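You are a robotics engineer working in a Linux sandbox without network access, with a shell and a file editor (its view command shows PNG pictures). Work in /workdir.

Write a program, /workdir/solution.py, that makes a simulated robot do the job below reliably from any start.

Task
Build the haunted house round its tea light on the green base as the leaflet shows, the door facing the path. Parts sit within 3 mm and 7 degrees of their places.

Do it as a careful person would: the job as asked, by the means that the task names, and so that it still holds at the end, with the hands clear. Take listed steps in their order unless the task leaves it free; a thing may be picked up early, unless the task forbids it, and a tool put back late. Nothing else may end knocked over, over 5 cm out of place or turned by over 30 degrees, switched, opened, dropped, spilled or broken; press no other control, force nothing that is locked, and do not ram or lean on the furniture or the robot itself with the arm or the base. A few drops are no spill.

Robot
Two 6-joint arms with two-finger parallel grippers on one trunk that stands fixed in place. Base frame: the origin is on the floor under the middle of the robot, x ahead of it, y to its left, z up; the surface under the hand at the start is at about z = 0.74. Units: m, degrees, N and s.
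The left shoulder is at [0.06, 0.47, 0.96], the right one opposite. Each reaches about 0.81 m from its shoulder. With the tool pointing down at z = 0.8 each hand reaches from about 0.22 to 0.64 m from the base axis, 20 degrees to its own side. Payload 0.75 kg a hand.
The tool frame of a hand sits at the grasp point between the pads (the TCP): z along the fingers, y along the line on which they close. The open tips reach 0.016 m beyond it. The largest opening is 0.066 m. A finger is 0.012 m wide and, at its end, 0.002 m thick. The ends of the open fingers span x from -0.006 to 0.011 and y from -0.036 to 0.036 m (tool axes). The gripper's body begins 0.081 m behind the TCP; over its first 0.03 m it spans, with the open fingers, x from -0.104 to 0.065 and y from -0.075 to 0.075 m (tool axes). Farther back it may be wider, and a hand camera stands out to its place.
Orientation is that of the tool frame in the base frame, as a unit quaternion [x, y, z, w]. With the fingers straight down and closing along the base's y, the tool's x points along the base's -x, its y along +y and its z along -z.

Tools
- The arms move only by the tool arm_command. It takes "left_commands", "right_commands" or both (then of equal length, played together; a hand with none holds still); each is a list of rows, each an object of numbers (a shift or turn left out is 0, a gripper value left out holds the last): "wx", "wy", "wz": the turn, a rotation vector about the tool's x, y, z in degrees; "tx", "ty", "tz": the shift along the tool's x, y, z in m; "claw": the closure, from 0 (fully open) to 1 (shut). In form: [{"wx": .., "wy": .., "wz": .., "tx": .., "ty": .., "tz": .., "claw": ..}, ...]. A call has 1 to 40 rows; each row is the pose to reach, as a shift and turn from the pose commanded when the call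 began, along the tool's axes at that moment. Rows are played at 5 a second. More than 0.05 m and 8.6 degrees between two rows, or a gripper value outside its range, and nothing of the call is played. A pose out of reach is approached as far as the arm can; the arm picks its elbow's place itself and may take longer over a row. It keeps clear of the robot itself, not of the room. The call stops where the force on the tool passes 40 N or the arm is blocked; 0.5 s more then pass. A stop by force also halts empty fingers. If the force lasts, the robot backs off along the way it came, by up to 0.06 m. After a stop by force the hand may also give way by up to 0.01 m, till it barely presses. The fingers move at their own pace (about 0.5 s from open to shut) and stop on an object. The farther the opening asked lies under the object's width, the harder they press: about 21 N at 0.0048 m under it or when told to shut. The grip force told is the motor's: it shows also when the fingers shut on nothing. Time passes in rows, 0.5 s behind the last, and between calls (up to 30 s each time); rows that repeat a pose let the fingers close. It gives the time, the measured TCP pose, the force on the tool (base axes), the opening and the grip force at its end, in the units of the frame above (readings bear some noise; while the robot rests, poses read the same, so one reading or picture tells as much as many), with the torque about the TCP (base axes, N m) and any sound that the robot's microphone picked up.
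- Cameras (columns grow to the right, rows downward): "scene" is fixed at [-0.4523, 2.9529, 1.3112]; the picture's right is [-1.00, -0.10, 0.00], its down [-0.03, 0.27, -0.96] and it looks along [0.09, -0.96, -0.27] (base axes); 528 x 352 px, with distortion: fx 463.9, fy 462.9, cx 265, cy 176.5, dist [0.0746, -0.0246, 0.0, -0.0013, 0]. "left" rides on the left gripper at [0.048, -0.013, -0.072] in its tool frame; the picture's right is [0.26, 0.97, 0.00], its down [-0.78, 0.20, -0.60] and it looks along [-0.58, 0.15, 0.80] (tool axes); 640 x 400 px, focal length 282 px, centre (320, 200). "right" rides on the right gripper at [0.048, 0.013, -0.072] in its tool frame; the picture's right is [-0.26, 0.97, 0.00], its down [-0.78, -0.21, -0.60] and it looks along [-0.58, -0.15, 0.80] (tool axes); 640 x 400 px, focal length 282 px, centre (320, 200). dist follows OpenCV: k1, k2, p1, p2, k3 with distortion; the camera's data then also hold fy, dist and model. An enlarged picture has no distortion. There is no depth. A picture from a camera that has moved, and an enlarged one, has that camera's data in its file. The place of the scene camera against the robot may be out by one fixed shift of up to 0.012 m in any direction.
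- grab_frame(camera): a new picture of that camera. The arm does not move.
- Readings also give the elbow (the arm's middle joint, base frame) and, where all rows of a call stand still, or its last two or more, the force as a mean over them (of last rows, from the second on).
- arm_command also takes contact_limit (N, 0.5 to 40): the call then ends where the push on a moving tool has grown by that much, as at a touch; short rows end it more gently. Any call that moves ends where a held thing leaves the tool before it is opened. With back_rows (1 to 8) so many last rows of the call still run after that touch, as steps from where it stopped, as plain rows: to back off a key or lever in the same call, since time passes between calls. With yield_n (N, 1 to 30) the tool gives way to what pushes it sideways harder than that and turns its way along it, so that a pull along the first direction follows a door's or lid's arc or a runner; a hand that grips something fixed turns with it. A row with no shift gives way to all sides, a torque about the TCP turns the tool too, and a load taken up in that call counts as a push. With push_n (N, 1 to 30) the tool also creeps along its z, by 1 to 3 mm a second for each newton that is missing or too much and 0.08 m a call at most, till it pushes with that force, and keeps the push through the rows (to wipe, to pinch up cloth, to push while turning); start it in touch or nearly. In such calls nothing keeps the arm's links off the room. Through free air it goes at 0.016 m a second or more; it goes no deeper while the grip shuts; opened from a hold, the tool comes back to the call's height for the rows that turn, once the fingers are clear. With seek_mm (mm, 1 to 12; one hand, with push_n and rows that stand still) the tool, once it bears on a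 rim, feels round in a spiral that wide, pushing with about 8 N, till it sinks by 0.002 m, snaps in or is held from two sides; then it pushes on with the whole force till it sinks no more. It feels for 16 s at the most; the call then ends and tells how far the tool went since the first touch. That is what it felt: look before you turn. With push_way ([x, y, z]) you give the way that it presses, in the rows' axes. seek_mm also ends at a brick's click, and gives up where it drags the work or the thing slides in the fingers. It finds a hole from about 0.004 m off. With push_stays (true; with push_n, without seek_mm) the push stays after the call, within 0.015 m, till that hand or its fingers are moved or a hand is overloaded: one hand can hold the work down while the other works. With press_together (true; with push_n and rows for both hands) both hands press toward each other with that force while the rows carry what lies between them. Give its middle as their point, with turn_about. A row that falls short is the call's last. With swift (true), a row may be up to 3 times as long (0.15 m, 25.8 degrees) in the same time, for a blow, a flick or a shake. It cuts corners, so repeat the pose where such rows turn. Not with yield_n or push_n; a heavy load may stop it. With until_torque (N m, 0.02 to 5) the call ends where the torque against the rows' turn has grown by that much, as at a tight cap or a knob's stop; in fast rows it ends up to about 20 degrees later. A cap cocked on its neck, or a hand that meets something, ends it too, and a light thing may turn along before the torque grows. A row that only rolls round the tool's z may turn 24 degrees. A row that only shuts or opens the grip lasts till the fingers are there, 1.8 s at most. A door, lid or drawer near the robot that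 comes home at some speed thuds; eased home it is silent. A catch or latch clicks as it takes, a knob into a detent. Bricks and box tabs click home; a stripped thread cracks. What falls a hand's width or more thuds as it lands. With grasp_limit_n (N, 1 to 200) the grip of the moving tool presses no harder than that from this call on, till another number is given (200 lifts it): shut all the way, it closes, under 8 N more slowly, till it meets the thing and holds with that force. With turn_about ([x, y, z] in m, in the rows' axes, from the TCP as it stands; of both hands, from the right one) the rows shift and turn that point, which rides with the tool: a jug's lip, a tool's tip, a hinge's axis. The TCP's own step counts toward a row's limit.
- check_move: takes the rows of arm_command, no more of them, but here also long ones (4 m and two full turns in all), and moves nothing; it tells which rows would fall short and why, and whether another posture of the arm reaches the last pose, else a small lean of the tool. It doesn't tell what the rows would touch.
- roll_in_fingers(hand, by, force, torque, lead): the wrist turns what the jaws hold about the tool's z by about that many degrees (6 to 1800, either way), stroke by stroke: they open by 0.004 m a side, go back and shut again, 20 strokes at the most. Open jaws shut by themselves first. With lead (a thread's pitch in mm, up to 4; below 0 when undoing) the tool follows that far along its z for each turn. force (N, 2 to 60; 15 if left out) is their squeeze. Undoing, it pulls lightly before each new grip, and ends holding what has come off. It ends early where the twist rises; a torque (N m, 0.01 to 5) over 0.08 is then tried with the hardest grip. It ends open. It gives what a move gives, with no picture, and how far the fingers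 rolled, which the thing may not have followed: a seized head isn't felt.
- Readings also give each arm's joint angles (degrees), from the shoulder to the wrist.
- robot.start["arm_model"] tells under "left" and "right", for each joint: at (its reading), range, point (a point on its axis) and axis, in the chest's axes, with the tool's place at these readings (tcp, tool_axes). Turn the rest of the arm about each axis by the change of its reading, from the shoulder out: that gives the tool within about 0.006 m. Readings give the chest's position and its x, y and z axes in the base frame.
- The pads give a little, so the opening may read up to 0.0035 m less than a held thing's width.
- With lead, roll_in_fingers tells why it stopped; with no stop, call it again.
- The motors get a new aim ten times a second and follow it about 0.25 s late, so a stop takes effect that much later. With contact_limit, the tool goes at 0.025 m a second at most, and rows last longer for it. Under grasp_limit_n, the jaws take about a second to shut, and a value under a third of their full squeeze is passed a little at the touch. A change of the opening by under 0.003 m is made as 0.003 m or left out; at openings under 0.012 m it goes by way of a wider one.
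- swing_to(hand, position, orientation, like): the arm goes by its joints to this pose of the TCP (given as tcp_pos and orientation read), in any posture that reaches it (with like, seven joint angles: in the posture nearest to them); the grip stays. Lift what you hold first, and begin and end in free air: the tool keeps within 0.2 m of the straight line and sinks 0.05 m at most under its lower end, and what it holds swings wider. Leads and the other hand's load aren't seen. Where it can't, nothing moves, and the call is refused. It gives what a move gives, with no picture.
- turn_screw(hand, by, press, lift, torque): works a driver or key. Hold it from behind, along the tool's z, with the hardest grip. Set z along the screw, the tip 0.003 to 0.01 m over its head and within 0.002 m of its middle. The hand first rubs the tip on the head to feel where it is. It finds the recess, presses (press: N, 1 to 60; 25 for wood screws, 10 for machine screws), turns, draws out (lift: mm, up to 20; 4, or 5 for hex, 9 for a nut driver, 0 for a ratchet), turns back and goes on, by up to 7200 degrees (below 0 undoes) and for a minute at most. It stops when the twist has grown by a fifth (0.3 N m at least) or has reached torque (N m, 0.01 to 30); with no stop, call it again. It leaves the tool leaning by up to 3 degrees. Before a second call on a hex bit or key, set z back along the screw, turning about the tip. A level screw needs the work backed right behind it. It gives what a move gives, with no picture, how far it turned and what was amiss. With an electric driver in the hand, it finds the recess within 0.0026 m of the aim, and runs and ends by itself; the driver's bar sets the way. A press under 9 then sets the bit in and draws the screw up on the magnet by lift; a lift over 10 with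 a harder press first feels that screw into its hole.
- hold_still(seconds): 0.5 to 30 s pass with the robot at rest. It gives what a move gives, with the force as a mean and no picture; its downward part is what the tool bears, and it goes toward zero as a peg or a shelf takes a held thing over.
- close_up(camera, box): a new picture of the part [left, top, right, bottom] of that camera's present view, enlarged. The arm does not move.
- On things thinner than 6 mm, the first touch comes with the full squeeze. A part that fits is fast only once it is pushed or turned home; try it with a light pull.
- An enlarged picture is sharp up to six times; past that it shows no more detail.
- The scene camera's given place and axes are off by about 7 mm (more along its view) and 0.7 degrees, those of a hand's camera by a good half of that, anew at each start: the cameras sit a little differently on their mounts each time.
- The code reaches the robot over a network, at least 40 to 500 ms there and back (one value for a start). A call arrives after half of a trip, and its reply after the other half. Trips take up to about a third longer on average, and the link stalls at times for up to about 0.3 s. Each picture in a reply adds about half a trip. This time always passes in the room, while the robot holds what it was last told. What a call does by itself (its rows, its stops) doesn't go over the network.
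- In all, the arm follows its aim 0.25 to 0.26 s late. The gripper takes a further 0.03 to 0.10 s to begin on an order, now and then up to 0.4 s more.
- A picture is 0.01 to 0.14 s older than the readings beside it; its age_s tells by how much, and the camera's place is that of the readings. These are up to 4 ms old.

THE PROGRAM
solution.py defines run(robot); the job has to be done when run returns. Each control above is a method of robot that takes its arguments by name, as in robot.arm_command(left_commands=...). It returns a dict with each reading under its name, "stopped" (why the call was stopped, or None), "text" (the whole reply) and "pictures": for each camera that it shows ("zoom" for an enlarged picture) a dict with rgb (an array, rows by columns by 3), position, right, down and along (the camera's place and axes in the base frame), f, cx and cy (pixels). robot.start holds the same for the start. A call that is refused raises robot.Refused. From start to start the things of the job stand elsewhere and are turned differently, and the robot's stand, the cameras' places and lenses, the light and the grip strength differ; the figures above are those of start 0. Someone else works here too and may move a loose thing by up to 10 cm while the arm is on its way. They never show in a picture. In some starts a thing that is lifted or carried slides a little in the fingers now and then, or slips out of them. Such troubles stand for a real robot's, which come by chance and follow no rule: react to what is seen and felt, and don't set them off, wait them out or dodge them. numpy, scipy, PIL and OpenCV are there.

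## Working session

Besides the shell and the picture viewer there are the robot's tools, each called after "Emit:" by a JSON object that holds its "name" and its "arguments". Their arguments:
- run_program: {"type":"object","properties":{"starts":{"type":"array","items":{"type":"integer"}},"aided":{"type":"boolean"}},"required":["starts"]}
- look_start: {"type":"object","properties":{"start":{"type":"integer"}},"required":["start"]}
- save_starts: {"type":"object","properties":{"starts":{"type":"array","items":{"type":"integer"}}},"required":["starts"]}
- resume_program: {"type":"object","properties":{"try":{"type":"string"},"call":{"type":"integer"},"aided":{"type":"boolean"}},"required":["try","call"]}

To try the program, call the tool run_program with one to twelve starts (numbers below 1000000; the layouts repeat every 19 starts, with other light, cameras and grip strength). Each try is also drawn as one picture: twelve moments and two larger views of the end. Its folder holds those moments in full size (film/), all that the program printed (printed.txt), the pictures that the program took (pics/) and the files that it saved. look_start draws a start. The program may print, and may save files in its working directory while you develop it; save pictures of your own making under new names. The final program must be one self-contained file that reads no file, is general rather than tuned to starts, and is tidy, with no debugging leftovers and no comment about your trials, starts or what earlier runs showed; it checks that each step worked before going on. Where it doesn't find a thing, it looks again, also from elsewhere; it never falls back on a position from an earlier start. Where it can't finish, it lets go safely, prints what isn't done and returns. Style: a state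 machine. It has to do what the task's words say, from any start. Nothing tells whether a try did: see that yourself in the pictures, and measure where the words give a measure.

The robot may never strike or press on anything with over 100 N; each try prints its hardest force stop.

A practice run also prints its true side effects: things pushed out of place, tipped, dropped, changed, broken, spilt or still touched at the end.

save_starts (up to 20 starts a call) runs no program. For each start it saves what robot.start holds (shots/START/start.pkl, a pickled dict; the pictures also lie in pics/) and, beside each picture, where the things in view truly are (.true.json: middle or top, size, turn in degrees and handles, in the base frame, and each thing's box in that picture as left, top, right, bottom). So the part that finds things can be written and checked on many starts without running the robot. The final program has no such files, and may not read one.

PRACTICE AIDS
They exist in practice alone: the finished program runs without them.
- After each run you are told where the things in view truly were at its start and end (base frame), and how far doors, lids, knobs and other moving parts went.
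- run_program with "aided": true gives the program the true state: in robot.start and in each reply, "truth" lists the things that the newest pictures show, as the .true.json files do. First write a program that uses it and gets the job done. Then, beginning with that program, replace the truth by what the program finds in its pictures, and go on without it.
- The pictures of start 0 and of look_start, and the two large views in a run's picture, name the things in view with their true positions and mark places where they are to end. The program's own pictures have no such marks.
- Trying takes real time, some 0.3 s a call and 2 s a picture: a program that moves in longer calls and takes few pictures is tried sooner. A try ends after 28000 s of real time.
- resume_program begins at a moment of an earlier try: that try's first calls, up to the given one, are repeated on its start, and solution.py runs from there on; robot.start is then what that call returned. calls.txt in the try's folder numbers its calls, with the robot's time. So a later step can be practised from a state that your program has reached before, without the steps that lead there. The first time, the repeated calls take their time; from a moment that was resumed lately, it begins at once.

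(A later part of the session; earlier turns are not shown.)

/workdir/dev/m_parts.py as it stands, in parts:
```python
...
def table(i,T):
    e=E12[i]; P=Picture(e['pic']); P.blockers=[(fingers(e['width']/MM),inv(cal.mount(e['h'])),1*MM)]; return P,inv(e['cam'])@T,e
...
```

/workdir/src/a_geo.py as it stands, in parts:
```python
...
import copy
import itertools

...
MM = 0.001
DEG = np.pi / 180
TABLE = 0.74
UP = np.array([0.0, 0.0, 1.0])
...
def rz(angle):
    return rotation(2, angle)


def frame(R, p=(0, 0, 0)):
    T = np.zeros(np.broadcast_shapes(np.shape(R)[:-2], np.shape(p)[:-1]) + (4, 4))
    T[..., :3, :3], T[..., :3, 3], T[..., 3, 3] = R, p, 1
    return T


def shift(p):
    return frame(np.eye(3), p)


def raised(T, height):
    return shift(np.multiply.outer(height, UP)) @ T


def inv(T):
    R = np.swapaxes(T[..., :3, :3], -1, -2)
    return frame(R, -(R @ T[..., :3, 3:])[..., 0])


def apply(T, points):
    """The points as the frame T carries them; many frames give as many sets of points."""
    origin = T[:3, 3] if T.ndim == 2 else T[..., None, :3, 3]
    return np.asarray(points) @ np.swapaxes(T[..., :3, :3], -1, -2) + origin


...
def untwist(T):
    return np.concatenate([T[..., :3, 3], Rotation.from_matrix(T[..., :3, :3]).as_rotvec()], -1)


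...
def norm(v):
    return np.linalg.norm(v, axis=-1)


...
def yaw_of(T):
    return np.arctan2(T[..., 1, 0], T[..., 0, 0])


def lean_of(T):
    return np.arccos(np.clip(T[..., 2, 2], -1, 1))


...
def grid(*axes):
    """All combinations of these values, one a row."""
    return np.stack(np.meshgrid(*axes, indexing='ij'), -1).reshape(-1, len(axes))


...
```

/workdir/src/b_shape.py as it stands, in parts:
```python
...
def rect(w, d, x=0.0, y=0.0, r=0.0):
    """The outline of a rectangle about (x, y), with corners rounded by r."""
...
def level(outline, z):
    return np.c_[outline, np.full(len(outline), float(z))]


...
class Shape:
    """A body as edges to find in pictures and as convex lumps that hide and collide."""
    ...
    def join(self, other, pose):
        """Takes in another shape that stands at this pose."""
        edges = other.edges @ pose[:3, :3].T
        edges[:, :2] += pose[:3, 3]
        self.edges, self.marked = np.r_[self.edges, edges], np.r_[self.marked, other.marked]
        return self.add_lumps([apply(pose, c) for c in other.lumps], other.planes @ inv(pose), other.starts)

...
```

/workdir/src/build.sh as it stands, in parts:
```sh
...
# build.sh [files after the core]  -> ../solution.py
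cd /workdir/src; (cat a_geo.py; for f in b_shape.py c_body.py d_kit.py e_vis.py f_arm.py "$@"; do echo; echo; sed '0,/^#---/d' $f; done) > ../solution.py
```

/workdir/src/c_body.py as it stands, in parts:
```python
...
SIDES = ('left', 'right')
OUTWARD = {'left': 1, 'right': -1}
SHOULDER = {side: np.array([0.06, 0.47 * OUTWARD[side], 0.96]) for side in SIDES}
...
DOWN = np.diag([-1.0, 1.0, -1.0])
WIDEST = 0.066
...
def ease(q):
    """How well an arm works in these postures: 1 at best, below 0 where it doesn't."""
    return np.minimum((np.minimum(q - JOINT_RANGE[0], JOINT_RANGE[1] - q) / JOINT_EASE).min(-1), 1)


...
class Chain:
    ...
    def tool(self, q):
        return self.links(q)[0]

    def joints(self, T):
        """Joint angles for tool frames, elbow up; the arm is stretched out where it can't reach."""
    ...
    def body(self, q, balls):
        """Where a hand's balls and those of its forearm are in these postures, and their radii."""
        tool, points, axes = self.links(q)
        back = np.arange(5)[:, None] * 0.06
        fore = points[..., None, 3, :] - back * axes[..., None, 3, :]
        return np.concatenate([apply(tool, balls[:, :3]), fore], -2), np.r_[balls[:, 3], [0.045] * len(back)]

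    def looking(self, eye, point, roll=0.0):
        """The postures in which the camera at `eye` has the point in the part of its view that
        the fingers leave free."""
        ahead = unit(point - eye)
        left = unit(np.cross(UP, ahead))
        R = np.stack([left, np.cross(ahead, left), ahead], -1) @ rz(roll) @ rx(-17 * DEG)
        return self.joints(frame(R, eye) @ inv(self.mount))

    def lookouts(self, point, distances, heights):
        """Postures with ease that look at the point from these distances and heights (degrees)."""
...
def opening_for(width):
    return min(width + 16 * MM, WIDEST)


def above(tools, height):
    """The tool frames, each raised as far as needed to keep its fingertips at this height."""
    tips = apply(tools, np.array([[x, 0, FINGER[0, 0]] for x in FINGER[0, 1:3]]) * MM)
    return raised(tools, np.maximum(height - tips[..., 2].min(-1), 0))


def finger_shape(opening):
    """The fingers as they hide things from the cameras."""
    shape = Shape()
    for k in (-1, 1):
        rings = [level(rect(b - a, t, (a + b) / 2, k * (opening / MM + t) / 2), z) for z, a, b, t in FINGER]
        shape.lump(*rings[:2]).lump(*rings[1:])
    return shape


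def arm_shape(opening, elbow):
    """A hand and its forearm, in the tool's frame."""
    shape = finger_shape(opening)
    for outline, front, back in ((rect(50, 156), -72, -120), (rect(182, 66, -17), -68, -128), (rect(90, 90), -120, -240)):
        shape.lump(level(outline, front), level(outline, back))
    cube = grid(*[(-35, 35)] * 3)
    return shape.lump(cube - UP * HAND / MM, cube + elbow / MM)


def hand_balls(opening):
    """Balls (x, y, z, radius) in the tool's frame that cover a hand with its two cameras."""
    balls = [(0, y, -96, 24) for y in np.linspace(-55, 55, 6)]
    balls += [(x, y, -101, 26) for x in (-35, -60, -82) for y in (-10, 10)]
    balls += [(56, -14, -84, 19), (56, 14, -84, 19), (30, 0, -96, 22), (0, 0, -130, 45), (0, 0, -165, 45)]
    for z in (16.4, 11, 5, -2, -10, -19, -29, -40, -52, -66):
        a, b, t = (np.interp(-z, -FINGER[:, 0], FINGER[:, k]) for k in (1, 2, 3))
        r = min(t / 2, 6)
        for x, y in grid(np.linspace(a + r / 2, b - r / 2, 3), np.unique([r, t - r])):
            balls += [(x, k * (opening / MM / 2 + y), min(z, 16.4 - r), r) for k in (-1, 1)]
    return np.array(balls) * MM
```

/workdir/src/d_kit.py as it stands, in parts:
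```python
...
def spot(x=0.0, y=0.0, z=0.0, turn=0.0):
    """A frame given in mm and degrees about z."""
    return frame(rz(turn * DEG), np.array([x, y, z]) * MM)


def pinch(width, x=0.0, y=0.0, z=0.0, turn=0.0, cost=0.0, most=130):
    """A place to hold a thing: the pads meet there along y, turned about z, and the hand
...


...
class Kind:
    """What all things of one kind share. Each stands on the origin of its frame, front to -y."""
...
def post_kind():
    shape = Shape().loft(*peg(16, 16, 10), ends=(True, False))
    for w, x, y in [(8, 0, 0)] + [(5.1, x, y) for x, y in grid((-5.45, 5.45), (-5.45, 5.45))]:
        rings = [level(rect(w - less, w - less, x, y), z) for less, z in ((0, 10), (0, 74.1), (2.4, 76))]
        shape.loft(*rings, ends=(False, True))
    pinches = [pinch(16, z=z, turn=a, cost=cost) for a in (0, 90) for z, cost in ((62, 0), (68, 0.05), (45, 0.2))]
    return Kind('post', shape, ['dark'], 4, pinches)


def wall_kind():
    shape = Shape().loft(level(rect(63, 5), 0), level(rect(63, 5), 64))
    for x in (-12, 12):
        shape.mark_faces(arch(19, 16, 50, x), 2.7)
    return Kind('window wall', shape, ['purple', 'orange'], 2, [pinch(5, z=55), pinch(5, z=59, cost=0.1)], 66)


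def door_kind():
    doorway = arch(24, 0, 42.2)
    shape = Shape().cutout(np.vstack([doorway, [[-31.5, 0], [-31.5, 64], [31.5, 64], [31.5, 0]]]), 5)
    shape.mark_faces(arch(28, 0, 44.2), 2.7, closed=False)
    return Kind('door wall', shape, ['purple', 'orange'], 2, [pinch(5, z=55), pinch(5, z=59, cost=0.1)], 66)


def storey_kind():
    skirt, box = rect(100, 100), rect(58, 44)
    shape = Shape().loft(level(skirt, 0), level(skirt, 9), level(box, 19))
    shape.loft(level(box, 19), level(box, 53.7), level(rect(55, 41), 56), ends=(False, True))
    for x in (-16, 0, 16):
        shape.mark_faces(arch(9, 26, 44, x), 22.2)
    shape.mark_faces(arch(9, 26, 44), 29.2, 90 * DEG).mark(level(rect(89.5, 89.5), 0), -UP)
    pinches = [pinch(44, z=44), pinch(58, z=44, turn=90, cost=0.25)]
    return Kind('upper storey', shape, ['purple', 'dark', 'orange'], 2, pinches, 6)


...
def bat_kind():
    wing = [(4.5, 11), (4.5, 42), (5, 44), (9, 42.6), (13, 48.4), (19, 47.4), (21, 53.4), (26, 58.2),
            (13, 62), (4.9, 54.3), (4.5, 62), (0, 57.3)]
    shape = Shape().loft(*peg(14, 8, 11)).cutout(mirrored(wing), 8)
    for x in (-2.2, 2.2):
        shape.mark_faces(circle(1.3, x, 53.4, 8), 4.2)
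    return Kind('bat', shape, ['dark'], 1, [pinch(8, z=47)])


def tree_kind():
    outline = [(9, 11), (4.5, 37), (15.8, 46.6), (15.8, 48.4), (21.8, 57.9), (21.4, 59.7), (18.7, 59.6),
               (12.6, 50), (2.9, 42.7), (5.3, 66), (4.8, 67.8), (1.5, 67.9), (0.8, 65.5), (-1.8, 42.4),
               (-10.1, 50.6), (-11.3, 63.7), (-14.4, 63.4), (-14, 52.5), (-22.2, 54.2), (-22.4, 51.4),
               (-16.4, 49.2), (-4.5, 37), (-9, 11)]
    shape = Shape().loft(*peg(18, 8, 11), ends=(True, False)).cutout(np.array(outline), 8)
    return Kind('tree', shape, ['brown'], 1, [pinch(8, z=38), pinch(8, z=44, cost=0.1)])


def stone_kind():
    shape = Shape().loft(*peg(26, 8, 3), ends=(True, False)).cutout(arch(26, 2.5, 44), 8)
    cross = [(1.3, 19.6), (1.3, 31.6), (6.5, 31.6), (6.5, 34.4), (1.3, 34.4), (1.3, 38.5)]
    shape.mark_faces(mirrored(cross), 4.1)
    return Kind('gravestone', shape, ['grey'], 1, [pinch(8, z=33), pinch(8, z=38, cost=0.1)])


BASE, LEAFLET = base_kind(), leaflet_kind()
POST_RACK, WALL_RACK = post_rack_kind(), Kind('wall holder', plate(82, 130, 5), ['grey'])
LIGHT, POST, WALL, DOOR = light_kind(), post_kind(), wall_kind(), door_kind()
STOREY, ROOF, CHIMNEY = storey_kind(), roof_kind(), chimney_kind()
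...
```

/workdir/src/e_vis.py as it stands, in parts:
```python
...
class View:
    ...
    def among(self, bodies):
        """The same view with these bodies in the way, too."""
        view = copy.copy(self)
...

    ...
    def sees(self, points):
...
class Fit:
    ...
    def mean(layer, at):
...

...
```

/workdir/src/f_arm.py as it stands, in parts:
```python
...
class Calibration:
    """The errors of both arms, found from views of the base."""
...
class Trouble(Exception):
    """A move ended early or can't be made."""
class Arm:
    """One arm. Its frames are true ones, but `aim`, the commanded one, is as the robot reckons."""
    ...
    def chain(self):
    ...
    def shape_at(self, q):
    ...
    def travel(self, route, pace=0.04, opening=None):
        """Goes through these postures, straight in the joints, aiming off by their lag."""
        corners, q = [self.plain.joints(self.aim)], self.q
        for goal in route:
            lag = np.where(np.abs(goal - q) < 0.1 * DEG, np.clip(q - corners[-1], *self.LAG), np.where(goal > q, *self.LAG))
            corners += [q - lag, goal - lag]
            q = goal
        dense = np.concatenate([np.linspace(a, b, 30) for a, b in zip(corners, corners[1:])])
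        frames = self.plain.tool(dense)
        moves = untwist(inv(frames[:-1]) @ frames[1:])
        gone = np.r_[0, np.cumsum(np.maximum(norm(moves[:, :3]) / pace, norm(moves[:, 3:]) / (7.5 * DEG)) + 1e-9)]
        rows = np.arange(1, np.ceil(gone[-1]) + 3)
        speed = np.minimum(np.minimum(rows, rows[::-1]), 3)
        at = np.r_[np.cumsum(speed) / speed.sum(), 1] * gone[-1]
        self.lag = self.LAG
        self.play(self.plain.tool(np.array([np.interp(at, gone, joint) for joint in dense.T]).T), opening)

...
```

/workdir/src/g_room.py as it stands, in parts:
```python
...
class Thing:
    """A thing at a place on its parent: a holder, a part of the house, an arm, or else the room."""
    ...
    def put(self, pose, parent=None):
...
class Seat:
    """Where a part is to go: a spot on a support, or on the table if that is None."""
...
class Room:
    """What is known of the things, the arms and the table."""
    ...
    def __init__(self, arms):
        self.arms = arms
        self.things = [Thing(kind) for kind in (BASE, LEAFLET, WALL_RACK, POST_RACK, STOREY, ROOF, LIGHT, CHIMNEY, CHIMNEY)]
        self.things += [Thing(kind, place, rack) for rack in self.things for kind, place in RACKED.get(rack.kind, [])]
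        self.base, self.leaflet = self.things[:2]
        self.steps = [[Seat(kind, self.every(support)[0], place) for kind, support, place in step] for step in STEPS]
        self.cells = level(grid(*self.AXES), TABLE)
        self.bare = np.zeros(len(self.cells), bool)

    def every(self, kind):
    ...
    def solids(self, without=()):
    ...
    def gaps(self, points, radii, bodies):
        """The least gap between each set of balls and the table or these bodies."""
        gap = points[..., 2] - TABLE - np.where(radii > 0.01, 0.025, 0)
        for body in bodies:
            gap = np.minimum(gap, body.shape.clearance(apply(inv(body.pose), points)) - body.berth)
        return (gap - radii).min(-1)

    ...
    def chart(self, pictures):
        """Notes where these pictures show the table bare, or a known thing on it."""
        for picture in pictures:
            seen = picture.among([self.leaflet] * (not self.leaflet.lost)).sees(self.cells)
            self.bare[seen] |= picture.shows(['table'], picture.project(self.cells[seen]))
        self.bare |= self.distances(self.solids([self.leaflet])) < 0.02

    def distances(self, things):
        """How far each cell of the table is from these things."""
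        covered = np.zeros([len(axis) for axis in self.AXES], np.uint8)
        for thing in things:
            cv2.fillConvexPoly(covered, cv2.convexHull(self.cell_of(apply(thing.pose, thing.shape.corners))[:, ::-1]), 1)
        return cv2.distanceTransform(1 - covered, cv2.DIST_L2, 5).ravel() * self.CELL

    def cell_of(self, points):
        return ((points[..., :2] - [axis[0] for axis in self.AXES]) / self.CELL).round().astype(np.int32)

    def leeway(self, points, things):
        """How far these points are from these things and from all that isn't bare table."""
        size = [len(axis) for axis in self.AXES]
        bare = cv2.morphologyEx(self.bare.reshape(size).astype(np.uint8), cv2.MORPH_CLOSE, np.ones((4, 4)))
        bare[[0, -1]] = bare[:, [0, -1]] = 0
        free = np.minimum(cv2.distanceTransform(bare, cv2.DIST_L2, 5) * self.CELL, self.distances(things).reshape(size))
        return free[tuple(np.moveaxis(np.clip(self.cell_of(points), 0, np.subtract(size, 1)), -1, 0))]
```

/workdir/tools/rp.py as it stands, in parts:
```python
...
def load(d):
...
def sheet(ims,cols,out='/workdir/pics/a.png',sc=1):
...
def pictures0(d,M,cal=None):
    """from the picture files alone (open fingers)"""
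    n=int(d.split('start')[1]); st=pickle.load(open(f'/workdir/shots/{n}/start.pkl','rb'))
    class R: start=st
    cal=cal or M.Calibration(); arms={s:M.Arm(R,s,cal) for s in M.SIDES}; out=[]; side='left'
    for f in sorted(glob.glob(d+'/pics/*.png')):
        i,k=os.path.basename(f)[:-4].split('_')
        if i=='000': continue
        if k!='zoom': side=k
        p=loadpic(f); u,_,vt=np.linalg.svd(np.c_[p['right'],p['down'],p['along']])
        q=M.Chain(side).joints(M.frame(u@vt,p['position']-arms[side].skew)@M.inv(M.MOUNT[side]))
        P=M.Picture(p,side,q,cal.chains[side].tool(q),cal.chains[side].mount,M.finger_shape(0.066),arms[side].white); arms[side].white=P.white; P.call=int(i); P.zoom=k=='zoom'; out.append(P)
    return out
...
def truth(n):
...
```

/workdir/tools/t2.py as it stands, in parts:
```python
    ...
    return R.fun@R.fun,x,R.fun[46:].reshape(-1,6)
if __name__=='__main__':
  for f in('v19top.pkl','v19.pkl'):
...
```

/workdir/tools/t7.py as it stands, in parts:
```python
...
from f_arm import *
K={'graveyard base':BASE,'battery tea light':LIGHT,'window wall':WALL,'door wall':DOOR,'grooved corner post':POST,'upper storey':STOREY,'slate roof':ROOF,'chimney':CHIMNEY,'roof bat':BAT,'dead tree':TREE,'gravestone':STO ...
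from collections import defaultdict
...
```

View /workdir/pics/a.png

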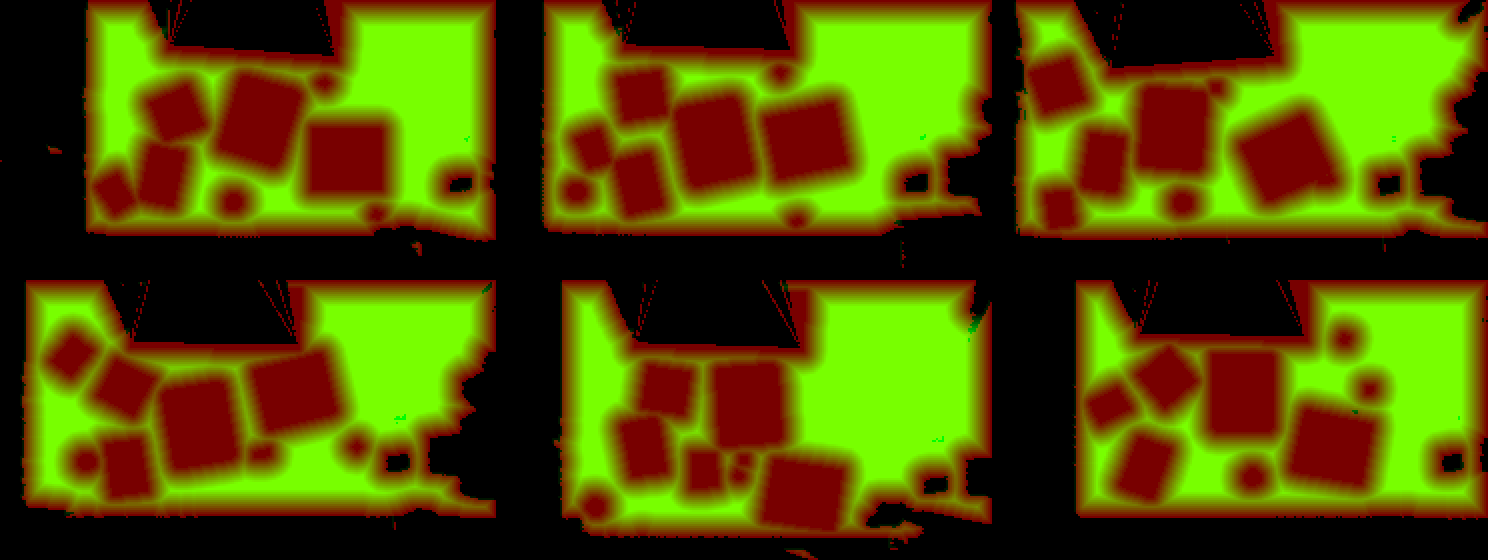

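```bash
cd /workdir/src && python - <<'EOF'
s=open('g_room.py').read()
a=s.index('    def distances(self, things)')
s=s[:a]+'''    def distances(self, things):
        """A map of how far the cells of the table are from these things."""
        covered = np.zeros(self.bare.shape, np.uint8)
        for thing in things:
            cv2.fillConvexPoly(covered, cv2.convexHull(self.cell_of(apply(thing.pose, thing.shape.corners))[:, ::-1]), 1)
        return cv2.distanceTransform(1 - covered, cv2.DIST_L2, 5) * self.CELL

    def leeway(self, things):
        """The same, but also from all that isn't bare table."""
        bare = cv2.morphologyEx(self.bare.astype(np.uint8), cv2.MORPH_CLOSE, np.ones((5, 5)))
        bare[[0, -1]] = bare[:, [0, -1]] = 0
        return np.minimum(cv2.distanceTransform(bare, cv2.DIST_L2, 5) * self.CELL, self.distances(things))

    def cell_of(self, points):
        cells = (points[..., :2] - [axis[0] for axis in self.AXES]) / self.CELL
        return np.clip(cells.round(), 0, np.subtract(self.bare.shape, 1)).astype(np.int32)

    def read(self, chart, points):
        cells = self.cell_of(points)
        return chart[cells[..., 0], cells[..., 1]]
'''
s=s.replace("self.bare = np.zeros(len(self.cells), bool)","self.bare = np.zeros([len(axis) for axis in self.AXES], bool)")
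s=s.replace("self.bare[seen] |= picture","self.bare.ravel()[seen] |= picture")
s=s.replace('''        for body in bodies:
            gap = np.minimum(gap, body.shape.clearance(apply(inv(body.pose), points)) - body.berth)
''','''        low, high = points.reshape(-1, 3).min(0) - 0.1, points.reshape(-1, 3).max(0) + 0.1
        for body in bodies:
            shape, pose = body.shape, body.pose
            middle = apply(pose, shape.middle)
            if norm(middle - np.clip(middle, low, high)) < shape.radius:
                gap = np.minimum(gap, shape.clearance(apply(inv(pose), points)) - body.berth)
''')
open('g_room.py','w').write(s)
s=open('c_body.py').read()
s=s.replace("(0, 0, -130, 45), (0, 0, -165, 45)]","*[(0, 0, z, 42) for z in (-130, -165, -200)]]")
s=s.replace("back = np.arange(5)[:, None] * 0.06","back = np.arange(1, 5)[:, None] * 0.06")
s=s.replace("def hand_balls(opening):","@functools.lru_cache\ndef hand_balls(opening):").replace("def finger_shape(opening):","@functools.lru_cache\ndef finger_shape(opening):").replace("    shape = finger_shape(opening)\n    for outline","    shape = Shape().join(finger_shape(opening), np.eye(4))\n    for outline")
open('c_body.py','w').write(s)
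s=open('a_geo.py').read().replace("import itertools","import functools"); open('a_geo.py','w').write(s)
s=open('f_arm.py').read().replace("norm(moves[:, 3:]) / (7.5 * DEG)) + 1e-9)]","norm(moves[:, 3:]) / (3.3 * pace)) + 1e-9)]"); open('f_arm.py','w').write(s)
EOF
cat > h_plan.py <<'EOF'
from g_room import *
#---
# ---------------------------------------------------------------- planning

SAFE = 0.022                                    # the least gap on a free way
RISES = np.array([[0], [0.02], [0.06]])         # heights at which a way in from above is checked


def strain(merit):
    """The cost of a merit, which is 1 at best and 0 at the limit of what can be done."""
    return np.where(merit > 0, (1 - np.minimum(merit, 1)) ** 2, np.inf)


def stretch(arm, tools, rises=RISES):
    """The cost for an arm of taking these tool frames and of rising from them."""
    merit = np.min([ease(arm.chain.joints(raised(tools, rise[0]))) for rise in rises], 0)
    return strain(merit) + 0.1 * (lean_of(tools @ frame(DOWN)) / (45 * DEG)) ** 2


class Move:
    """A way to bring a thing to a seat; the thing's frame is to be turned by `turn` first."""

    def __init__(self, cost=np.inf, arm=None, thing=None, turn=None, grip=None, width=None, seat=None):
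        self.cost, self.arm, self.thing, self.seat = cost, arm, thing, seat
        self.turn, self.grip, self.width = turn, grip, width


class Planner:
    def __init__(self, room):
        self.room = room
        self.chance = np.random.default_rng(0)

    # ---- grips

    def tightness(self, tools, widths, bodies, held=None, wanted=True):
        """The cost of the open hand's nearness to these bodies; the held one it may just miss."""
        cost = np.full(tools.shape[:-2], np.inf)
        for width in np.unique(widths):
            some = np.broadcast_to((widths == width) & wanted, cost.shape)
            if some.any():
                balls = hand_balls(opening_for(width))
                points = apply(raised(tools[some], RISES), balls[:, :3])
                merit = self.room.gaps(points, balls[:, 3], bodies) / (6 * MM)
                if held:
                    own = held.shape.clearance(apply(inv(held.pose), points)) - balls[:, 3]
                    merit = np.minimum(merit, own.min(-1) / (1.5 * MM))
                cost[some] = strain(merit.min(0))
        return cost

    def picks(self, thing):
        """The grips for each of a thing's like turns, and what they cost each arm."""
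        kind = thing.kind
        plain = thing.pose @ kind.turns[:, None] @ kind.grips
        tools = above(plain, apply(thing.pose, thing.shape.corners)[:, 2].min() + 2 * MM)
        lifted = strain(1 - (tools - plain)[..., 2, 3] / (10 * MM))
        costs = np.array([stretch(arm, tools) for arm in self.room.arms]) + lifted + kind.costs
        costs += self.tightness(tools, kind.widths, self.room.solids([thing]), thing, costs.min(0) < np.inf)
        return inv(thing.pose @ kind.turns)[:, None] @ tools, costs

    def best_move(self, picks, seat):
        """The best way to fill the seat with one of the things whose picks are given."""
        kind, best = seat.kind, Move()
        tools = seat.pose @ kind.grips
        reach = np.array([stretch(arm, tools, np.r_[RISES, [[seat.entry + 0.04]]]) for arm in self.room.arms])
        for thing, (grips, costs) in picks.items():
            costs = costs + reach[:, None]
            costs += self.tightness(tools, kind.widths, self.room.solids([thing]), Thing(kind, seat.pose),
                                    costs.min((0, 1)) < best.cost)
            a, k, g = np.unravel_index(costs.argmin(), costs.shape)
            if costs[a, k, g] < best.cost:
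                best = Move(costs[a, k, g], self.room.arms[a], thing, kind.turns[k], grips[k, g], kind.widths[g], seat)
        return best

    def next_move(self, seats):
        """The move for that one of the seats which is hardest to fill."""
        picks = {thing: self.picks(thing) for thing in self.room.solids()
                 if not thing.seat and any(thing.kind is seat.kind for seat in seats)}
        moves = [self.best_move({thing: pick for thing, pick in picks.items() if thing.kind is seat.kind}, seat)
                 for seat in seats]
        return max(moves, key=lambda move: move.cost if move.arm else -1)

    def move_aside(self, thing, kept_free=()):
        """The move that sets a thing down on bare table, well away from these others."""
        room, cells = self.room, self.room.cells
        free = np.minimum(room.leeway(room.solids([thing])), room.distances(kept_free) - 0.02).ravel() - thing.shape.radius
        near = np.min([np.abs(norm(cells[:, :2] - at[:2]) - 0.4) for at in SHOULDER.values()], 0)
        score = 4 * np.minimum(free, 0.04) - np.maximum(near, 0.05) - 0.15 * norm(cells - thing.pose[:3, 3])
        score[free < 0.012] = -np.inf
        picks, moves = {thing: self.picks(thing)}, [Move()]
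        while len(moves) < 6 and score.max() > -np.inf:
            at = cells[score.argmax()]
            for pose in shift(at) @ frame(rz(yaw_of(thing.pose) + np.radians([-30, 0, 30]))):
                moves.append(self.best_move(picks, Seat(thing.kind, None, pose)))
            score[norm(cells - at) < 0.08] = -np.inf
        return min(moves, key=lambda move: move.cost)

    # ---- the building site

    def building_costs(self, sites):
        """How hard it would be to build the house with the base at each of these sites."""
        room, total = self.room, np.zeros(len(sites))
        house, frames = [], {BASE: np.eye(4)}
        for step in room.steps:
            kinds = {seat.kind for seat in step}
            picks = [(thing.kind, self.picks(thing)[1].min(1)) for thing in room.solids() if thing.kind in kinds]
            built = list(house)
            for seat in step:
                kind = seat.kind
                frames[kind] = frames[seat.support.kind] @ seat.spot
                house.append(Thing(kind, room.base.pose @ frames[kind]))
                tight = self.tightness(house[-1].pose @ kind.grips, kind.widths, built + [room.base], house[-1])
                costs = np.array([cost + tight for its_kind, cost in picks if its_kind is kind]).reshape(-1, 2, len(tight))
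                best = np.full((len(costs), len(sites)), 3.0)
                for a, arm in enumerate(room.arms):
                    some = costs[:, a].min(0, initial=np.inf) < 1.5
                    reach = stretch(arm, sites[:, None] @ (frames[kind] @ kind.grips[some]), RISES[1:2])
                    best = np.minimum(best, (costs[:, a, None, some] + reach).min(-1, initial=3))
                total += (best ** 1.5).sum(0) / max(len(best), 1)
        return total

    def best_slides(self):
        """Ways to slide the base to a better site, best first: its poses, and what lies in the way."""
        room, here = self.room, self.room.base.pose
        now = np.r_[here[:2, 3], yaw_of(here)]
        goals = grid(np.arange(0.28, 0.58, 0.02), np.arange(-0.1, 0.2, 0.02), now[2] + np.radians(np.arange(-90, 91, 15)))
        ways = np.linspace(now, np.r_[[now], goals], 12, axis=1)
        ways = frame(rz(ways[..., 2]), ways * [1, 1, 0] + TABLE * UP)
        corners = level(rect(186, 146), 0) * MM
        rim = np.concatenate([np.linspace(a, b, 14, False) for a, b in zip(corners, np.roll(corners, 1, 0))])

        def gaps(chart):
            gap = room.read(chart, apply(ways, rim)).min(-1)
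            return gap[:, -1], gap.min(1) >= np.minimum(0.014, gap[:, 0] - 2 * MM)

        others = [thing for thing in room.solids([room.base]) if thing.parent is None]
        loose = [thing for thing in others if len(thing.kind.grips)]
        gap, free = gaps(room.leeway([thing for thing in others if thing not in loose]))
        ways, gap = ways[free], gap[free]
        nearness = [gaps(room.distances([thing])) for thing in loose]
        blocked = np.array([~free for _, free in nearness]).reshape(len(loose), len(ways))
        moved = untwist(inv(ways[:, 0]) @ ways[:, -1])
        effort = norm(moved[:, :3]) + 0.06 * norm(moved[:, 3:])
        cost = (self.building_costs(ways[:, -1]) + 2 * effort + 0.3 * (effort > MM) + 0.3 * blocked.sum(0)
                + 0.3 * strain(gap / 0.035 + 0.01))
        order = np.argsort(cost)
        return [(ways[k], [thing for thing, row in zip(loose, blocked) if row[k]]) for k in order[cost[order] < cost[0]]]

    def slide_move(self, way, without=()):
        """The best hold on the base for sliding it through these poses."""
        room, tools = self.room, way[[0, 4, 8, -1], None] @ BASE.grips
        costs = np.array([stretch(arm, tools).max(0) for arm in room.arms]) + BASE.costs
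        costs += self.tightness(tools, BASE.widths, room.solids([room.base, *without]), None, costs.min(0) < np.inf).max(0)
        a, g = np.unravel_index(costs.argmin(), costs.shape)
        if costs[a, g] == np.inf:
            return Move()
        return Move(costs[a, g], room.arms[a], room.base, np.eye(4), BASE.grips[g], BASE.widths[g], Seat(BASE, None, way[-1]))

    # ---- ways

    def way_up(self, arm, posture, gap=SAFE, least=0.0):
        """Postures straight up from this one, at least that far, till the arm is that clear."""
        heights = np.arange(0, 0.2, 0.01)
        postures = arm.chain.joints(raised(arm.chain.tool(posture), heights))
        postures = postures[:max(np.cumprod(ease(postures) > min(ease(posture), 0) - 0.15).sum(), 1)]
        clearance = self.room.clearance(arm, postures)
        enough = (clearance >= gap) & (heights[:len(postures)] >= least)
        return postures[:1 + (enough.argmax() if enough.any() else (clearance + 0.02 * heights[:len(postures)]).argmax())]

    def route(self, arm, start, goal):
        """The postures through which a free way leads from start to goal."""
        needed = min(SAFE, self.room.clearance(arm, np.array([start, goal])).min()) - 4 * MM
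        lift = np.array([0, -8 * DEG, 0, 0, 0, 0])
        routes = [[start + a * lift, goal + b * lift] for a, b in sorted(grid(range(4), range(4)).tolist(), key=sum)]
        for _ in range(60):
            via = (start + goal) / 2 + self.chance.normal(size=6) * np.radians([20, 10, 20, 30, 25, 30]) + 3 * lift
            routes.append([start + lift, via, goal + lift])
        for vias in routes:
            corners = np.array([start, *vias, goal])
            dense = [np.linspace(a, b, int(np.abs(b - a).max() / (2.5 * DEG)) + 2) for a, b in zip(corners, corners[1:])]
            if (ease(np.array(vias)).min() > min(ease(start), ease(goal), 0) - 0.1
                    and self.room.clearance(arm, np.concatenate(dense)).min() >= needed):
                return corners[1:]
        raise Trouble(f'the {arm.side} arm finds no free way')

    def rise(self, arm, least=0.0):
        up = self.way_up(arm, arm.q, SAFE, least)[1:]
        if len(up):
            arm.travel(up, 0.015)

    def go(self, arm, goal):
        """Moves the arm up out of a tight place, over to the goal, and down into it."""
        if np.abs(goal - arm.q).max() > 0.5 * DEG:
            self.rise(arm)
            down = self.way_up(arm, goal)[::-1]
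            arm.travel(self.route(arm, arm.q, down[0]))
            if len(down) > 1:
                arm.travel(down[1:], 0.015)

    # ---- lookouts

    def lookout(self, arm, points, without=(), worker=None, distances=(0.2, 0.27, 0.35)):
        """The best posture for seeing these points, and how good it is. It keeps clear of the
        other arm's postures `worker`, and the last of them may block the view."""
        room, other, middle = self.room, self.room.other(arm), points.mean(0)
        postures = np.r_[[arm.q], arm.chain.lookouts(middle, distances, (25, 38, 52, 68))]
        effort = 0.1 * np.abs(postures - arm.q).max(1) + 0.1 * (np.arange(len(postures)) > 0)
        tried = np.unique(np.r_[np.argsort(effort)[:80], self.chance.permutation(len(postures))[:240]])
        clear = room.clearance(arm, postures[tried]) > np.where(tried > 0, SAFE + 0.01, SAFE - 0.01)
        blocker = other.shape, other.pose
        if worker is not None:
            theirs, their_radii = other.chain.body(worker, hand_balls(WIDEST)[:20])
            mine, my_radii = arm.chain.body(postures[tried], hand_balls(WIDEST)[[0, 5, 10, 12, 15, 16, 17, 20, 21]])
            apart = cdist(mine.reshape(-1, 3), theirs.reshape(-1, 3)) - np.tile(their_radii, len(worker))
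            clear &= (apart.min(1).reshape(len(tried), -1) - my_radii).min(1) > 0.11
            blocker = other.shape_at(worker[-1]), other.chain.tool(worker[-1])
        best = -np.inf, None
        for k in sorted(tried[clear], key=lambda k: effort[k]):
            view = arm.view(postures[k])
            bonus = -effort[k] - 2 * max(norm(view.eye - middle) - distances[1], 0)
            if 1 + bonus > best[0]:
                view = view.among(room.solids(without))
                view.blockers.append(blocker)
                best = max(best, (view.sees(points).mean() + bonus, postures[k]), key=lambda pair: pair[0])
        return best

    def watch(self, move):
        """Takes the idle arm out of the other's way, to where it sees the seat."""
        arm, idle = move.arm, self.room.other(move.arm)
        ends = arm.chain.joints(raised(np.array([move.thing.pose, move.seat.pose]) @ move.grip, np.array([[0.1], [0.02]])))
        worker = np.r_[np.linspace(*ends[0], 6), ends[1]]
        points = apply(raised(move.seat.pose, move.seat.entry), move.thing.shape.corners)
        points = points[np.linspace(0, len(points) - 1, 24).astype(int)] + np.repeat([[0], [0.02]], 12, 0) * UP
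        _, posture = self.lookout(idle, points, [move.thing], worker, (0.3, 0.38, 0.46))
        self.go(idle, overviews(idle)[0] if posture is None else posture)


def overviews(arm):
    """Postures high over the table's near edge from which an arm sees its half of the table."""
    eyes = np.array([(0.16, 0.40, 0.42), (0.42, 0.42, 0.39), (0.26, 0.20, 0.36), (0.18, 0.12, 0.42)])
    aims = np.array([(0.42, 0.36, 0), (0.50, 0.08, 0), (0.68, 0.10, 0.05), (0.42, 0.04, 0)])
    return arm.chain.looking(*(points * [1, OUTWARD[arm.side], 1] + TABLE * UP for points in (eyes, aims)))
EOF
cd ../tools && cat > sim.py <<'EOF'
"""offline rooms from the truth"""
from rp import *
import h_plan as M,time
from h_plan import *
K={'graveyard base':BASE,'battery tea light':LIGHT,'upper storey':STOREY,'slate roof':ROOF,'chimney':CHIMNEY}
def room_of(n):
    class R: start=pickle.load(open(f'/workdir/shots/{n}/start.pkl','rb'))
    cal=Calibration(); arms=[Arm(R,s,cal) for s in SIDES]; room=Room(arms); T=truth(n)
    for a in arms: a.q=overviews(a)[0]
    P=lambda t:frame(rz(t['yaw']*DEG),t['centre'][:2]+[TABLE])
    for t in T:
        if t['name'] in K:
            next(x for x in room.every(K[t['name']]) if x.lost).put(P(t))
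    posts=[t for t in T if 'corner post' in t['name']]; p=P(posts[0]); p[:2,3]=np.mean([t['centre'][:2] for t in posts],0); room.every(POST_RACK)[0].put(p@spot(0,-58))
    walls=[t for t in T if t['name']=='window wall']; d=[t for t in T if t['name']=='door wall']
    room.every(WALL_RACK)[0].put(P(d[0])@spot(0,48) if d else P(min(walls,key=lambda t:t['centre'][0]))@spot(0,16))
    if n==4:
        c=room.every(CHIMNEY); c[0].put(shift([.394,-.215,TABLE])@frame(rz(100*DEG))@CHIMNEY.rests[1]); c[1].put(frame(rz(.3),[.626,.058,TABLE]))
    C=np.vstack([apply(t.pose,t.shape.corners) for t in room.solids()]); C=C[(C[:,1]>-.16)&(C[:,1]<.28)]
    room.leaflet.put(frame(rz(-np.pi/2),[max(C[:,0].max()+.035,.57),.06,TABLE]))
    X=room.cells; room.bare[:]=((X[:,0]>.2)&(X[:,1]>-.42)&(X[:,1]<.45)).reshape(room.bare.shape); room.chart([])
    for t in room.things:
        if t.lost:
            f=room.leeway(room.solids()).ravel(); t.put(shift(X[np.argmax(np.minimum(f,.05)-.1*norm(X-[.4,-.2 if t.kind is CHIMNEY else .3,TABLE]))]))
    return room
def draw(room,text,extra=[]):
    k=330; im=np.full((int(.62*k),int(1.1*k),3),255,np.uint8); px=lambda p:np.c_[(0.6-p[:,1])*k,(0.8-p[:,0])*k].astype(np.int32)
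    col={BASE:(60,160,60),WALL:(140,40,200),DOOR:(255,120,0),STOREY:(140,40,200),ROOF:(70,70,90),CHIMNEY:(230,0,0),POST_RACK:(170,170,170),WALL_RACK:(170,170,170),LIGHT:(255,200,0),LEAFLET:(220,220,200)}
    for t in room.solids(): cv2.fillConvexPoly(im,cv2.convexHull(px(apply(t.pose,t.shape.corners))),col.get(t.kind,(0,0,0)))
    cv2.polylines(im,[px(apply(room.base.pose,np.array([[0,0,0],[0,-.07,0]])))],False,(255,255,255),2)
    for t in extra: cv2.polylines(im,[cv2.convexHull(px(apply(t.pose,t.shape.corners)))],True,(0,0,255))
    cv2.putText(im,text,(4,16),0,0.5,(0,0,0)); im[-1]=0; im[:,-1]=0; return im
def do(m):
    m.thing.put(m.seat.pose,m.seat.support); m.thing.seat=m.seat if m.seat.support else None; m.seat.part=m.thing
def tilt(T): return lean_of(T@frame(DOWN))/DEG
if __name__=='__main__':
  ims=[]
  for n in map(int,sys.argv[2:]):
    room=room_of(n); pl=Planner(room); t0=time.time(); old=[Thing(BASE,room.base.pose)]; line=''
    for way,blk in pl.best_slides()[:10]:
        m=pl.slide_move(way,blk)
        if m.arm:
            for b in blk:
                a=pl.move_aside(b,[Thing(BASE,w) for w in way]); line+=f' aside {b.kind.name} {a.cost:.1f}'
                if a.arm: old.append(Thing(b.kind,b.pose)); do(a)
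            line+=f' slide {m.arm.side[0]} {m.cost:.2f} t{tilt(m.grip):.0f}'; room.base.put(way[-1]); break
    ims.append(draw(room,str(n),old)); line+=f' ({time.time()-t0:.0f}s)'
    for step in room.steps:
        while any(s.part is None for s in step):
            m=pl.next_move([s for s in step if s.part is None])
            if not m.arm: line+=' FAIL '+step[0].kind.name; break
            line+=f' {m.thing.kind.name[:2]}{m.arm.side[0].upper()}{tilt(m.grip):.0f}'+(f'[{m.cost:.1f}]' if m.cost>.35 else ''); do(m)
    print(n,line,f'{time.time()-t0:.0f}s',flush=True)
  sheet(ims,5,out=f'/workdir/pics/{sys.argv[1]}.png')
EOF
export OMP_NUM_THREADS=1 OPENBLAS_NUM_THREADS=1; (timeout 560 python sim.py a 0 1 2 3 4 5 6 7 8 9 > /tmp/a.txt 2>&1 &  timeout 560 python sim.py b 10 11 12 13 14 15 16 17 18 > /tmp/b.txt 2>&1; wait); cat /tmp/a.txt /tmp/b.txt
```

```text
Traceback (most recent call last):
  File "/workdir/tools/sim.py", line 40, in <module>
    for way,blk in pl.best_slides()[:10]:
                   ~~~~~~~~~~~~~~^^
  File "/workdir/src/h_plan.py", line 143, in best_slides
    cost = (self.building_costs(ways[:, -1]) + 2 * effort + 0.3 * (effort > MM) + 0.3 * blocked.sum(0)
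            ~~~~~~~~~~~~~~~~~~~^^^^^^^^^^^^^
  File "/workdir/src/h_plan.py", line 117, in building_costs
    best = np.minimum(best, (costs[:, a, None, some] + reach).min(-1, initial=3))
                             ~~~~~~~~~~~~~~~~~~~~~~~~^~~~~~~
ValueError: operands could not be broadcast together with shapes (0,4,1) (864,0) 
Traceback (most recent call last):
  File "/workdir/tools/sim.py", line 40, in <module>
    for way,blk in pl.best_slides()[:10]:
                   ~~~~~~~~~~~~~~^^
  File "/workdir/src/h_plan.py", line 143, in best_slides
    cost = (self.building_costs(ways[:, -1]) + 2 * effort + 0.3 * (effort > MM) + 0.3 * blocked.sum(0)
            ~~~~~~~~~~~~~~~~~~~^^^^^^^^^^^^^
  File "/workdir/src/h_plan.py", line 117, in building_costs
    best = np.minimum(best, (costs[:, a, None, some] + reach).min(-1, initial=3))
ValueError: operands could not be broadcast together with shapes (96,949) (0,949) 
```

```bash
cd /workdir/tools && sed -i 's/(costs\[:, a, None, some\] + reach)/(costs[:, a][:, None, some] + reach)/' ../src/h_plan.py
export OMP_NUM_THREADS=1 OPENBLAS_NUM_THREADS=1; (timeout 560 python sim.py a 0 1 2 3 4 5 6 7 8 9 > /tmp/a.txt 2>&1 &  timeout 560 python sim.py b 10 11 12 13 14 15 16 17 18 > /tmp/b.txt 2>&1; wait); cat /tmp/a.txt /tmp/b.txt
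```

```text
0  aside tea light 0.0 slide l 0.11 t40 (12s) teL10 poR10 poR10 poR0 poR0 wiL30 wiL10 wiL10 doL30 upL20 roL20 chR10 chR30 baR30 grR30 trR20 24s
1  slide l 0.00 t10 (7s) teL10 poR30 poR20 poR20 poR10 wiL20 wiL0 wiL0 doL0 upL10 roL10 chL30 FAIL chimney baR30 grR30 FAIL tree 15s
2  slide l 0.00 t0 (6s) teL30 poR30 poR20 poR20 poR40 wiL10 wiL10 wiL20 doL20 upL0 roL0 chL10 chR30 baR30 grR30 FAIL tree 14s
3  slide l 0.00 t0 (8s) teL0 poR30 poR20 poR10 poR0 wiL20 wiL0 wiL0 doL10 upL0 roL0 chR30 chR20 baR30 trL50[0.6] grR20 18s
4  aside tea light 0.0 slide l 0.00 t0 (11s) teL0 poL30 poR30 poR20 poR10 wiL0 wiL0 wiL0 doL0 upL20 roL10 FAIL chimney baR40 grR20 FAIL tree 19s
5  slide r 0.00 t0 (6s) teL20 poR10 poR0 poR0 poR0 wiL20 wiL10 wiL0 doL30 upL20 roL20 chR10 chR20 baR20 grR20 trR20 16s
6  (9s) teL0 poR40 poR20 poR20 poR10 wiL20 wiL0 wiL0 doL10 upL20 roL10 chR40 chR30 baR30[0.5] trR30 FAIL tree 22s
7  slide l 0.00 t0 (7s) teL20 poR40 poR30 poR30 poR30 wiL0 wiL0 wiL10 doL20 upL0 roL0 chL30 chR30 baR40 grR20 FAIL tree 15s
8  slide l 0.00 t0 (8s) teL10 poR30 poR10 poR10 poR0 wiL0 wiL0 wiL10 doL20 upL0 roL0 chR30 chR20 baR30 grR30 FAIL tree 21s
9  aside chimney 0.0 slide l 0.00 t0 (10s) teL0 poR20 poR20 poR0 poR0 wiL10 wiL0 wiL0 doL10 upL0 roL10 chR20 chR20 baR30 grR20[0.4] trR20 23s
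10  slide l 0.00 t0 (6s) teL0 poR30 poR40 poR30 poR40 wiL20 wiL10 wiL0 doL0 upL10 roL20 chR30 chR20 baR30[0.6] grR30 FAIL tree 12s
11  (9s) teL0 poL30 poR30 poR20 poR10 wiL20 wiL10 wiL20 doL30 upL10 roL30 chR40 chR30 baR30[0.7] grR20[0.8] trL20 23s
12  slide l 0.00 t10 (10s) teL0 poR20 poR10 poR0 poR0 wiL20 wiL0 wiL0 doL20 upL10 roL10 chR20 chR10 baR30 grR20 trR20 24s
13  slide l 0.00 t0 (7s) teL10 poL40 poR40 poR30 poR20 wiL0 wiL10 wiL20 doL20 upL0 roL0 chL30 chR40 baR40 grR30 trL30 17s
14  aside roof inf aside chimney 0.0 aside chimney 0.0 slide l 0.33 t20 (10s) teL20 poL40 poR30 poR20 poR10 wiL20 wiL10 wiL0 doL0 upL20 FAIL roof chL10 FAIL chimney FAIL bat grR20[0.5] trL30 22s
15  slide l 0.00 t0 (10s) teL10 poR20 poR10 poR0 poR0 wiL10 wiL0 wiL0 doL0 upL10 roL0 chR20 chR10 baR30 trL20[0.7] grR40 24s
16  slide l 0.00 t0 (8s) teL0 poL30 poR30 poR20 poR10 wiL0 wiL0 wiL10 doL20 upL10 roL0 chR40 FAIL chimney baR30[0.8] trL20 FAIL tree 18s
17  aside tea light 0.0 slide r 0.23 t40 (12s) teR0 poR20 poR10 poR0 poR0 wiL20 wiL20 wiL0 doL0 upL20 roL20 chR20 chR50[1.8] baR30 grR40 FAIL tree 23s
18  slide l 0.00 t0 (8s) teL30 poR20 poR20 poR0 poR0 wiL10 wiL0 wiL0 doL10 upL0 roL10 chR20 chR30 baR30[0.5] grR20[0.6] trR20 21s
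```

```bash
cd /workdir/src && python - <<'EOF'
s=open('g_room.py').read()
s=s.replace("gap = points[..., 2] - TABLE - np.where(radii > 0.01, 0.025, 0)","gap = points[..., 2] - TABLE - (radii > 0.01) * self.read(self.clutter, points)")
s=s.replace("        self.bare = np.zeros([len(axis) for axis in self.AXES], bool)\n","        self.bare = np.zeros([len(axis) for axis in self.AXES], bool)\n        self.clutter = np.full(self.bare.shape, 0.025)          # how high unknown things may stand\n")
s=s.replace("        self.bare |= self.distances(self.solids([self.leaflet])) < 0.02\n","        self.bare |= self.distances(self.solids([self.leaflet])) < 0.02\n        self.clutter = np.where(self.leeway([]) < 0.025, 0.025, 0.002)\n")
open('g_room.py','w').write(s)
s=open('h_plan.py').read()
s=s.replace("def picks(self, thing):","def picks(self, thing, without=()):").replace("self.room.solids([thing]), thing, costs.min(0) < np.inf)","self.room.solids([thing, *without]), thing, costs.min(0) < np.inf)")
a=s.index("        near = np.min([np.abs"); b=s.index("        return min(moves, key=lambda move: move.cost)")
s=s[:a]+'''        picks, moves = {thing: self.picks(thing)}, [Move()]
        for arm in room.arms:
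            awkward = np.abs(norm(cells[:, :2] - SHOULDER[arm.side][:2]) - 0.4)
            score = 4 * np.minimum(free, 0.04) - np.maximum(awkward, 0.05) - 0.15 * norm(cells - thing.pose[:3, 3])
            score[free < 0.01] = -np.inf
            for _ in range(3):
                if score.max() > -np.inf:
                    at = cells[score.argmax()]
                    for pose in shift(at) @ frame(rz(yaw_of(thing.pose) + np.radians([0, -30, 30]))):
                        moves.append(self.best_move(picks, Seat(thing.kind, None, pose)))
                    score[norm(cells - at) < 0.08] = -np.inf
'''+s[b:]
s=s.replace('''            picks = [(thing.kind, self.picks(thing)[1].min(1)) for thing in room.solids() if thing.kind in kinds]
''','''            taken = [thing for thing in room.things if thing.kind in frames]
            picks = [(thing.kind, self.picks(thing, taken)[1].min(1)) for thing in room.solids() if thing.kind in kinds]
''')
open('h_plan.py','w').write(s)
s=open('d_kit.py').read()
s=s.replace("[pinch(8, z=38), pinch(8, z=44, cost=0.1)])","pinches)").replace("    return Kind('tree'","    pinches = [pinch(8, z=40), pinch(8, 2, 0, 56, cost=0.1), pinch(11.5, z=30, turn=90, cost=0.6)]\n    return Kind('tree'")
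s=s.replace("[pinch(8, z=33), pinch(8, z=38, cost=0.1)])","pinches)").replace("    return Kind('gravestone'","    pinches = [pinch(8, z=35), pinch(8, z=40, cost=0.1), pinch(26, z=31, turn=90, cost=0.2)]\n    return Kind('gravestone'")
s=s.replace("1, [pinch(8, z=47)])","1, pinches)").replace("    return Kind('bat'","    pinches = [pinch(8, z=50), pinch(9, z=32, turn=90, cost=0.4)]\n    return Kind('bat'")
s=s.replace("[pinch(5, z=55), pinch(5, z=59, cost=0.1)], 66)","wall_pinches(), 66)").replace("def wall_kind():","def wall_pinches():\n    return [pinch(5, z=55), pinch(5, z=60, cost=0.1)]\n\n\ndef wall_kind():")
open('d_kit.py','w').write(s)
EOF
cd ../tools; export OMP_NUM_THREADS=1 OPENBLAS_NUM_THREADS=1; (timeout 560 python sim.py a 0 1 2 3 4 5 6 7 8 9 > /tmp/a.txt 2>&1 &  timeout 560 python sim.py b 10 11 12 13 14 15 16 17 18 > /tmp/b.txt 2>&1; wait); cat /tmp/a.txt /tmp/b.txt; python -c "
from rp import *
sheet([np.array(Image.open(f'/workdir/pics/{k}.png')) for k in 'ab'],1,'/workdir/pics/c.png')"
```

```text
0  aside tea light 0.0 slide l 0.11 t40 (13s) teL10 poR10 poR10 poR0 poR0 wiL30 wiL10 wiL10 doL30 upL20 roL20 chR10 chR30 baR30 grR30 trR20 24s
1  slide l 0.00 t10 (7s) teL10 poR30 poR20 poR10 poR10 wiL20 wiL0 wiL0 doL0 upL10 roL0 chR30 FAIL chimney baR30 trL60[0.9] grR30 14s
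2  slide l 0.00 t0 (5s) teL30 poR30 poR20 poR20 poR40 wiL10 wiL10 wiL20 doL20 upL0 roL0 chL10 chR30 baR40 grR30 FAIL tree 11s
3  slide l 0.00 t0 (6s) teL0 poR30 poR20 poR10 poR0 wiL20 wiL0 wiL0 doL10 upL0 roL0 chR30 chR20 baR30 trL50[0.5] grR20 15s
4  aside tea light 0.0 slide l 0.00 t0 (9s) teL0 poL30 poR30 poR20 poR10 wiL0 wiL0 wiL0 doL0 upL20 roL10 FAIL chimney baR40 trL30[1.1] grR20 18s
5  slide r 0.00 t0 (7s) teL20 poR10 poR0 poR0 poR0 wiL20 wiL10 wiL0 doL30 upL20 roL20 chR10 chR20 baR20 grR20 trR20 17s
6  slide l 0.00 t0 (10s) teL0 poR30 poR10 poR10 poR0 wiL0 wiL0 wiL0 doL10 upL20 roL0 chR30 chR20 baR30 grR30 trR20 23s
7  slide l 0.00 t0 (8s) teL20 poR40 poR30 poR30 poR30 wiL0 wiL0 wiL10 doL20 upL0 roL0 chL30 chR30 baR40 grR20 FAIL tree 17s
8  slide l 0.00 t0 (9s) teL10 poL30 poR20 poR20 poR0 wiL10 wiL0 wiL10 doL20 upL0 roL0 chR30 chR20 baR30 grR30 FAIL tree 22s
9  slide l 0.00 t0 (9s) teL0 poR30 poR10 poR10 poR0 wiL0 wiL0 wiL0 doL0 upL0 roL0 chL10 chR30 baR30 grR30[0.5] trR20 24s
10  slide l 0.00 t0 (7s) teL0 poR30 poR40 poR30 poR40 wiL20 wiL10 wiL0 doL0 upL10 roL20 chR30 chR20 baR30[0.7] grR30 FAIL tree 13s
11  (9s) teL0 poL30 poR30 poR20 poR10 wiL20 wiL10 wiL20 doL30 upL10 roL30 chR40 chR30 baR30[0.7] grR30 trL30 25s
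12  slide l 0.00 t10 (10s) teL0 poR20 poR10 poR0 poR0 wiL20 wiL0 wiL0 doL20 upL10 roL10 chR20 chR10 baR30 grR20 trR20 24s
13  slide l 0.00 t0 (8s) teL10 poL40 poR40 poR30 poR20 wiL0 wiL10 wiL20 doL20 upL0 roL0 chL30 chR40 baR40 grL20 trL30 17s
14  aside roof 0.0 aside chimney 0.0 aside chimney 0.0 slide l 0.51 t30 (10s) teL20 poL40 poR30 poR20 poR10 wiL0 wiL0 wiL0 doL0 upL20 roL0 chL0 chL0 baR30[0.4] grL20 trR20 23s
15  slide l 0.00 t0 (9s) teL10 poR20 poR10 poR0 poR0 wiL10 wiL0 wiL0 doL0 upL10 roL0 chR20 chR10 baR30 trL20[0.7] grR40 23s
16  slide l 0.00 t0 (8s) teL0 poL30 poR30 poR20 poR10 wiL0 wiL0 wiL10 doL20 upL10 roL0 chR40 FAIL chimney baR30[0.9] grL30 trL20 20s
17  aside tea light 0.0 slide r 0.23 t40 (13s) teR0 poR20 poR10 poR0 poR0 wiL20 wiL20 wiL0 doL0 upL20 roL20 chR20 chR50[1.2] baR30 grR40 FAIL tree 26s
18  slide l 0.00 t0 (8s) teL30 poR20 poR10 poR10 poR0 wiL10 wiL0 wiL0 doL20 upL0 roL10 chR20 chR40[0.4] baR30 grR30 trR20 20s
```

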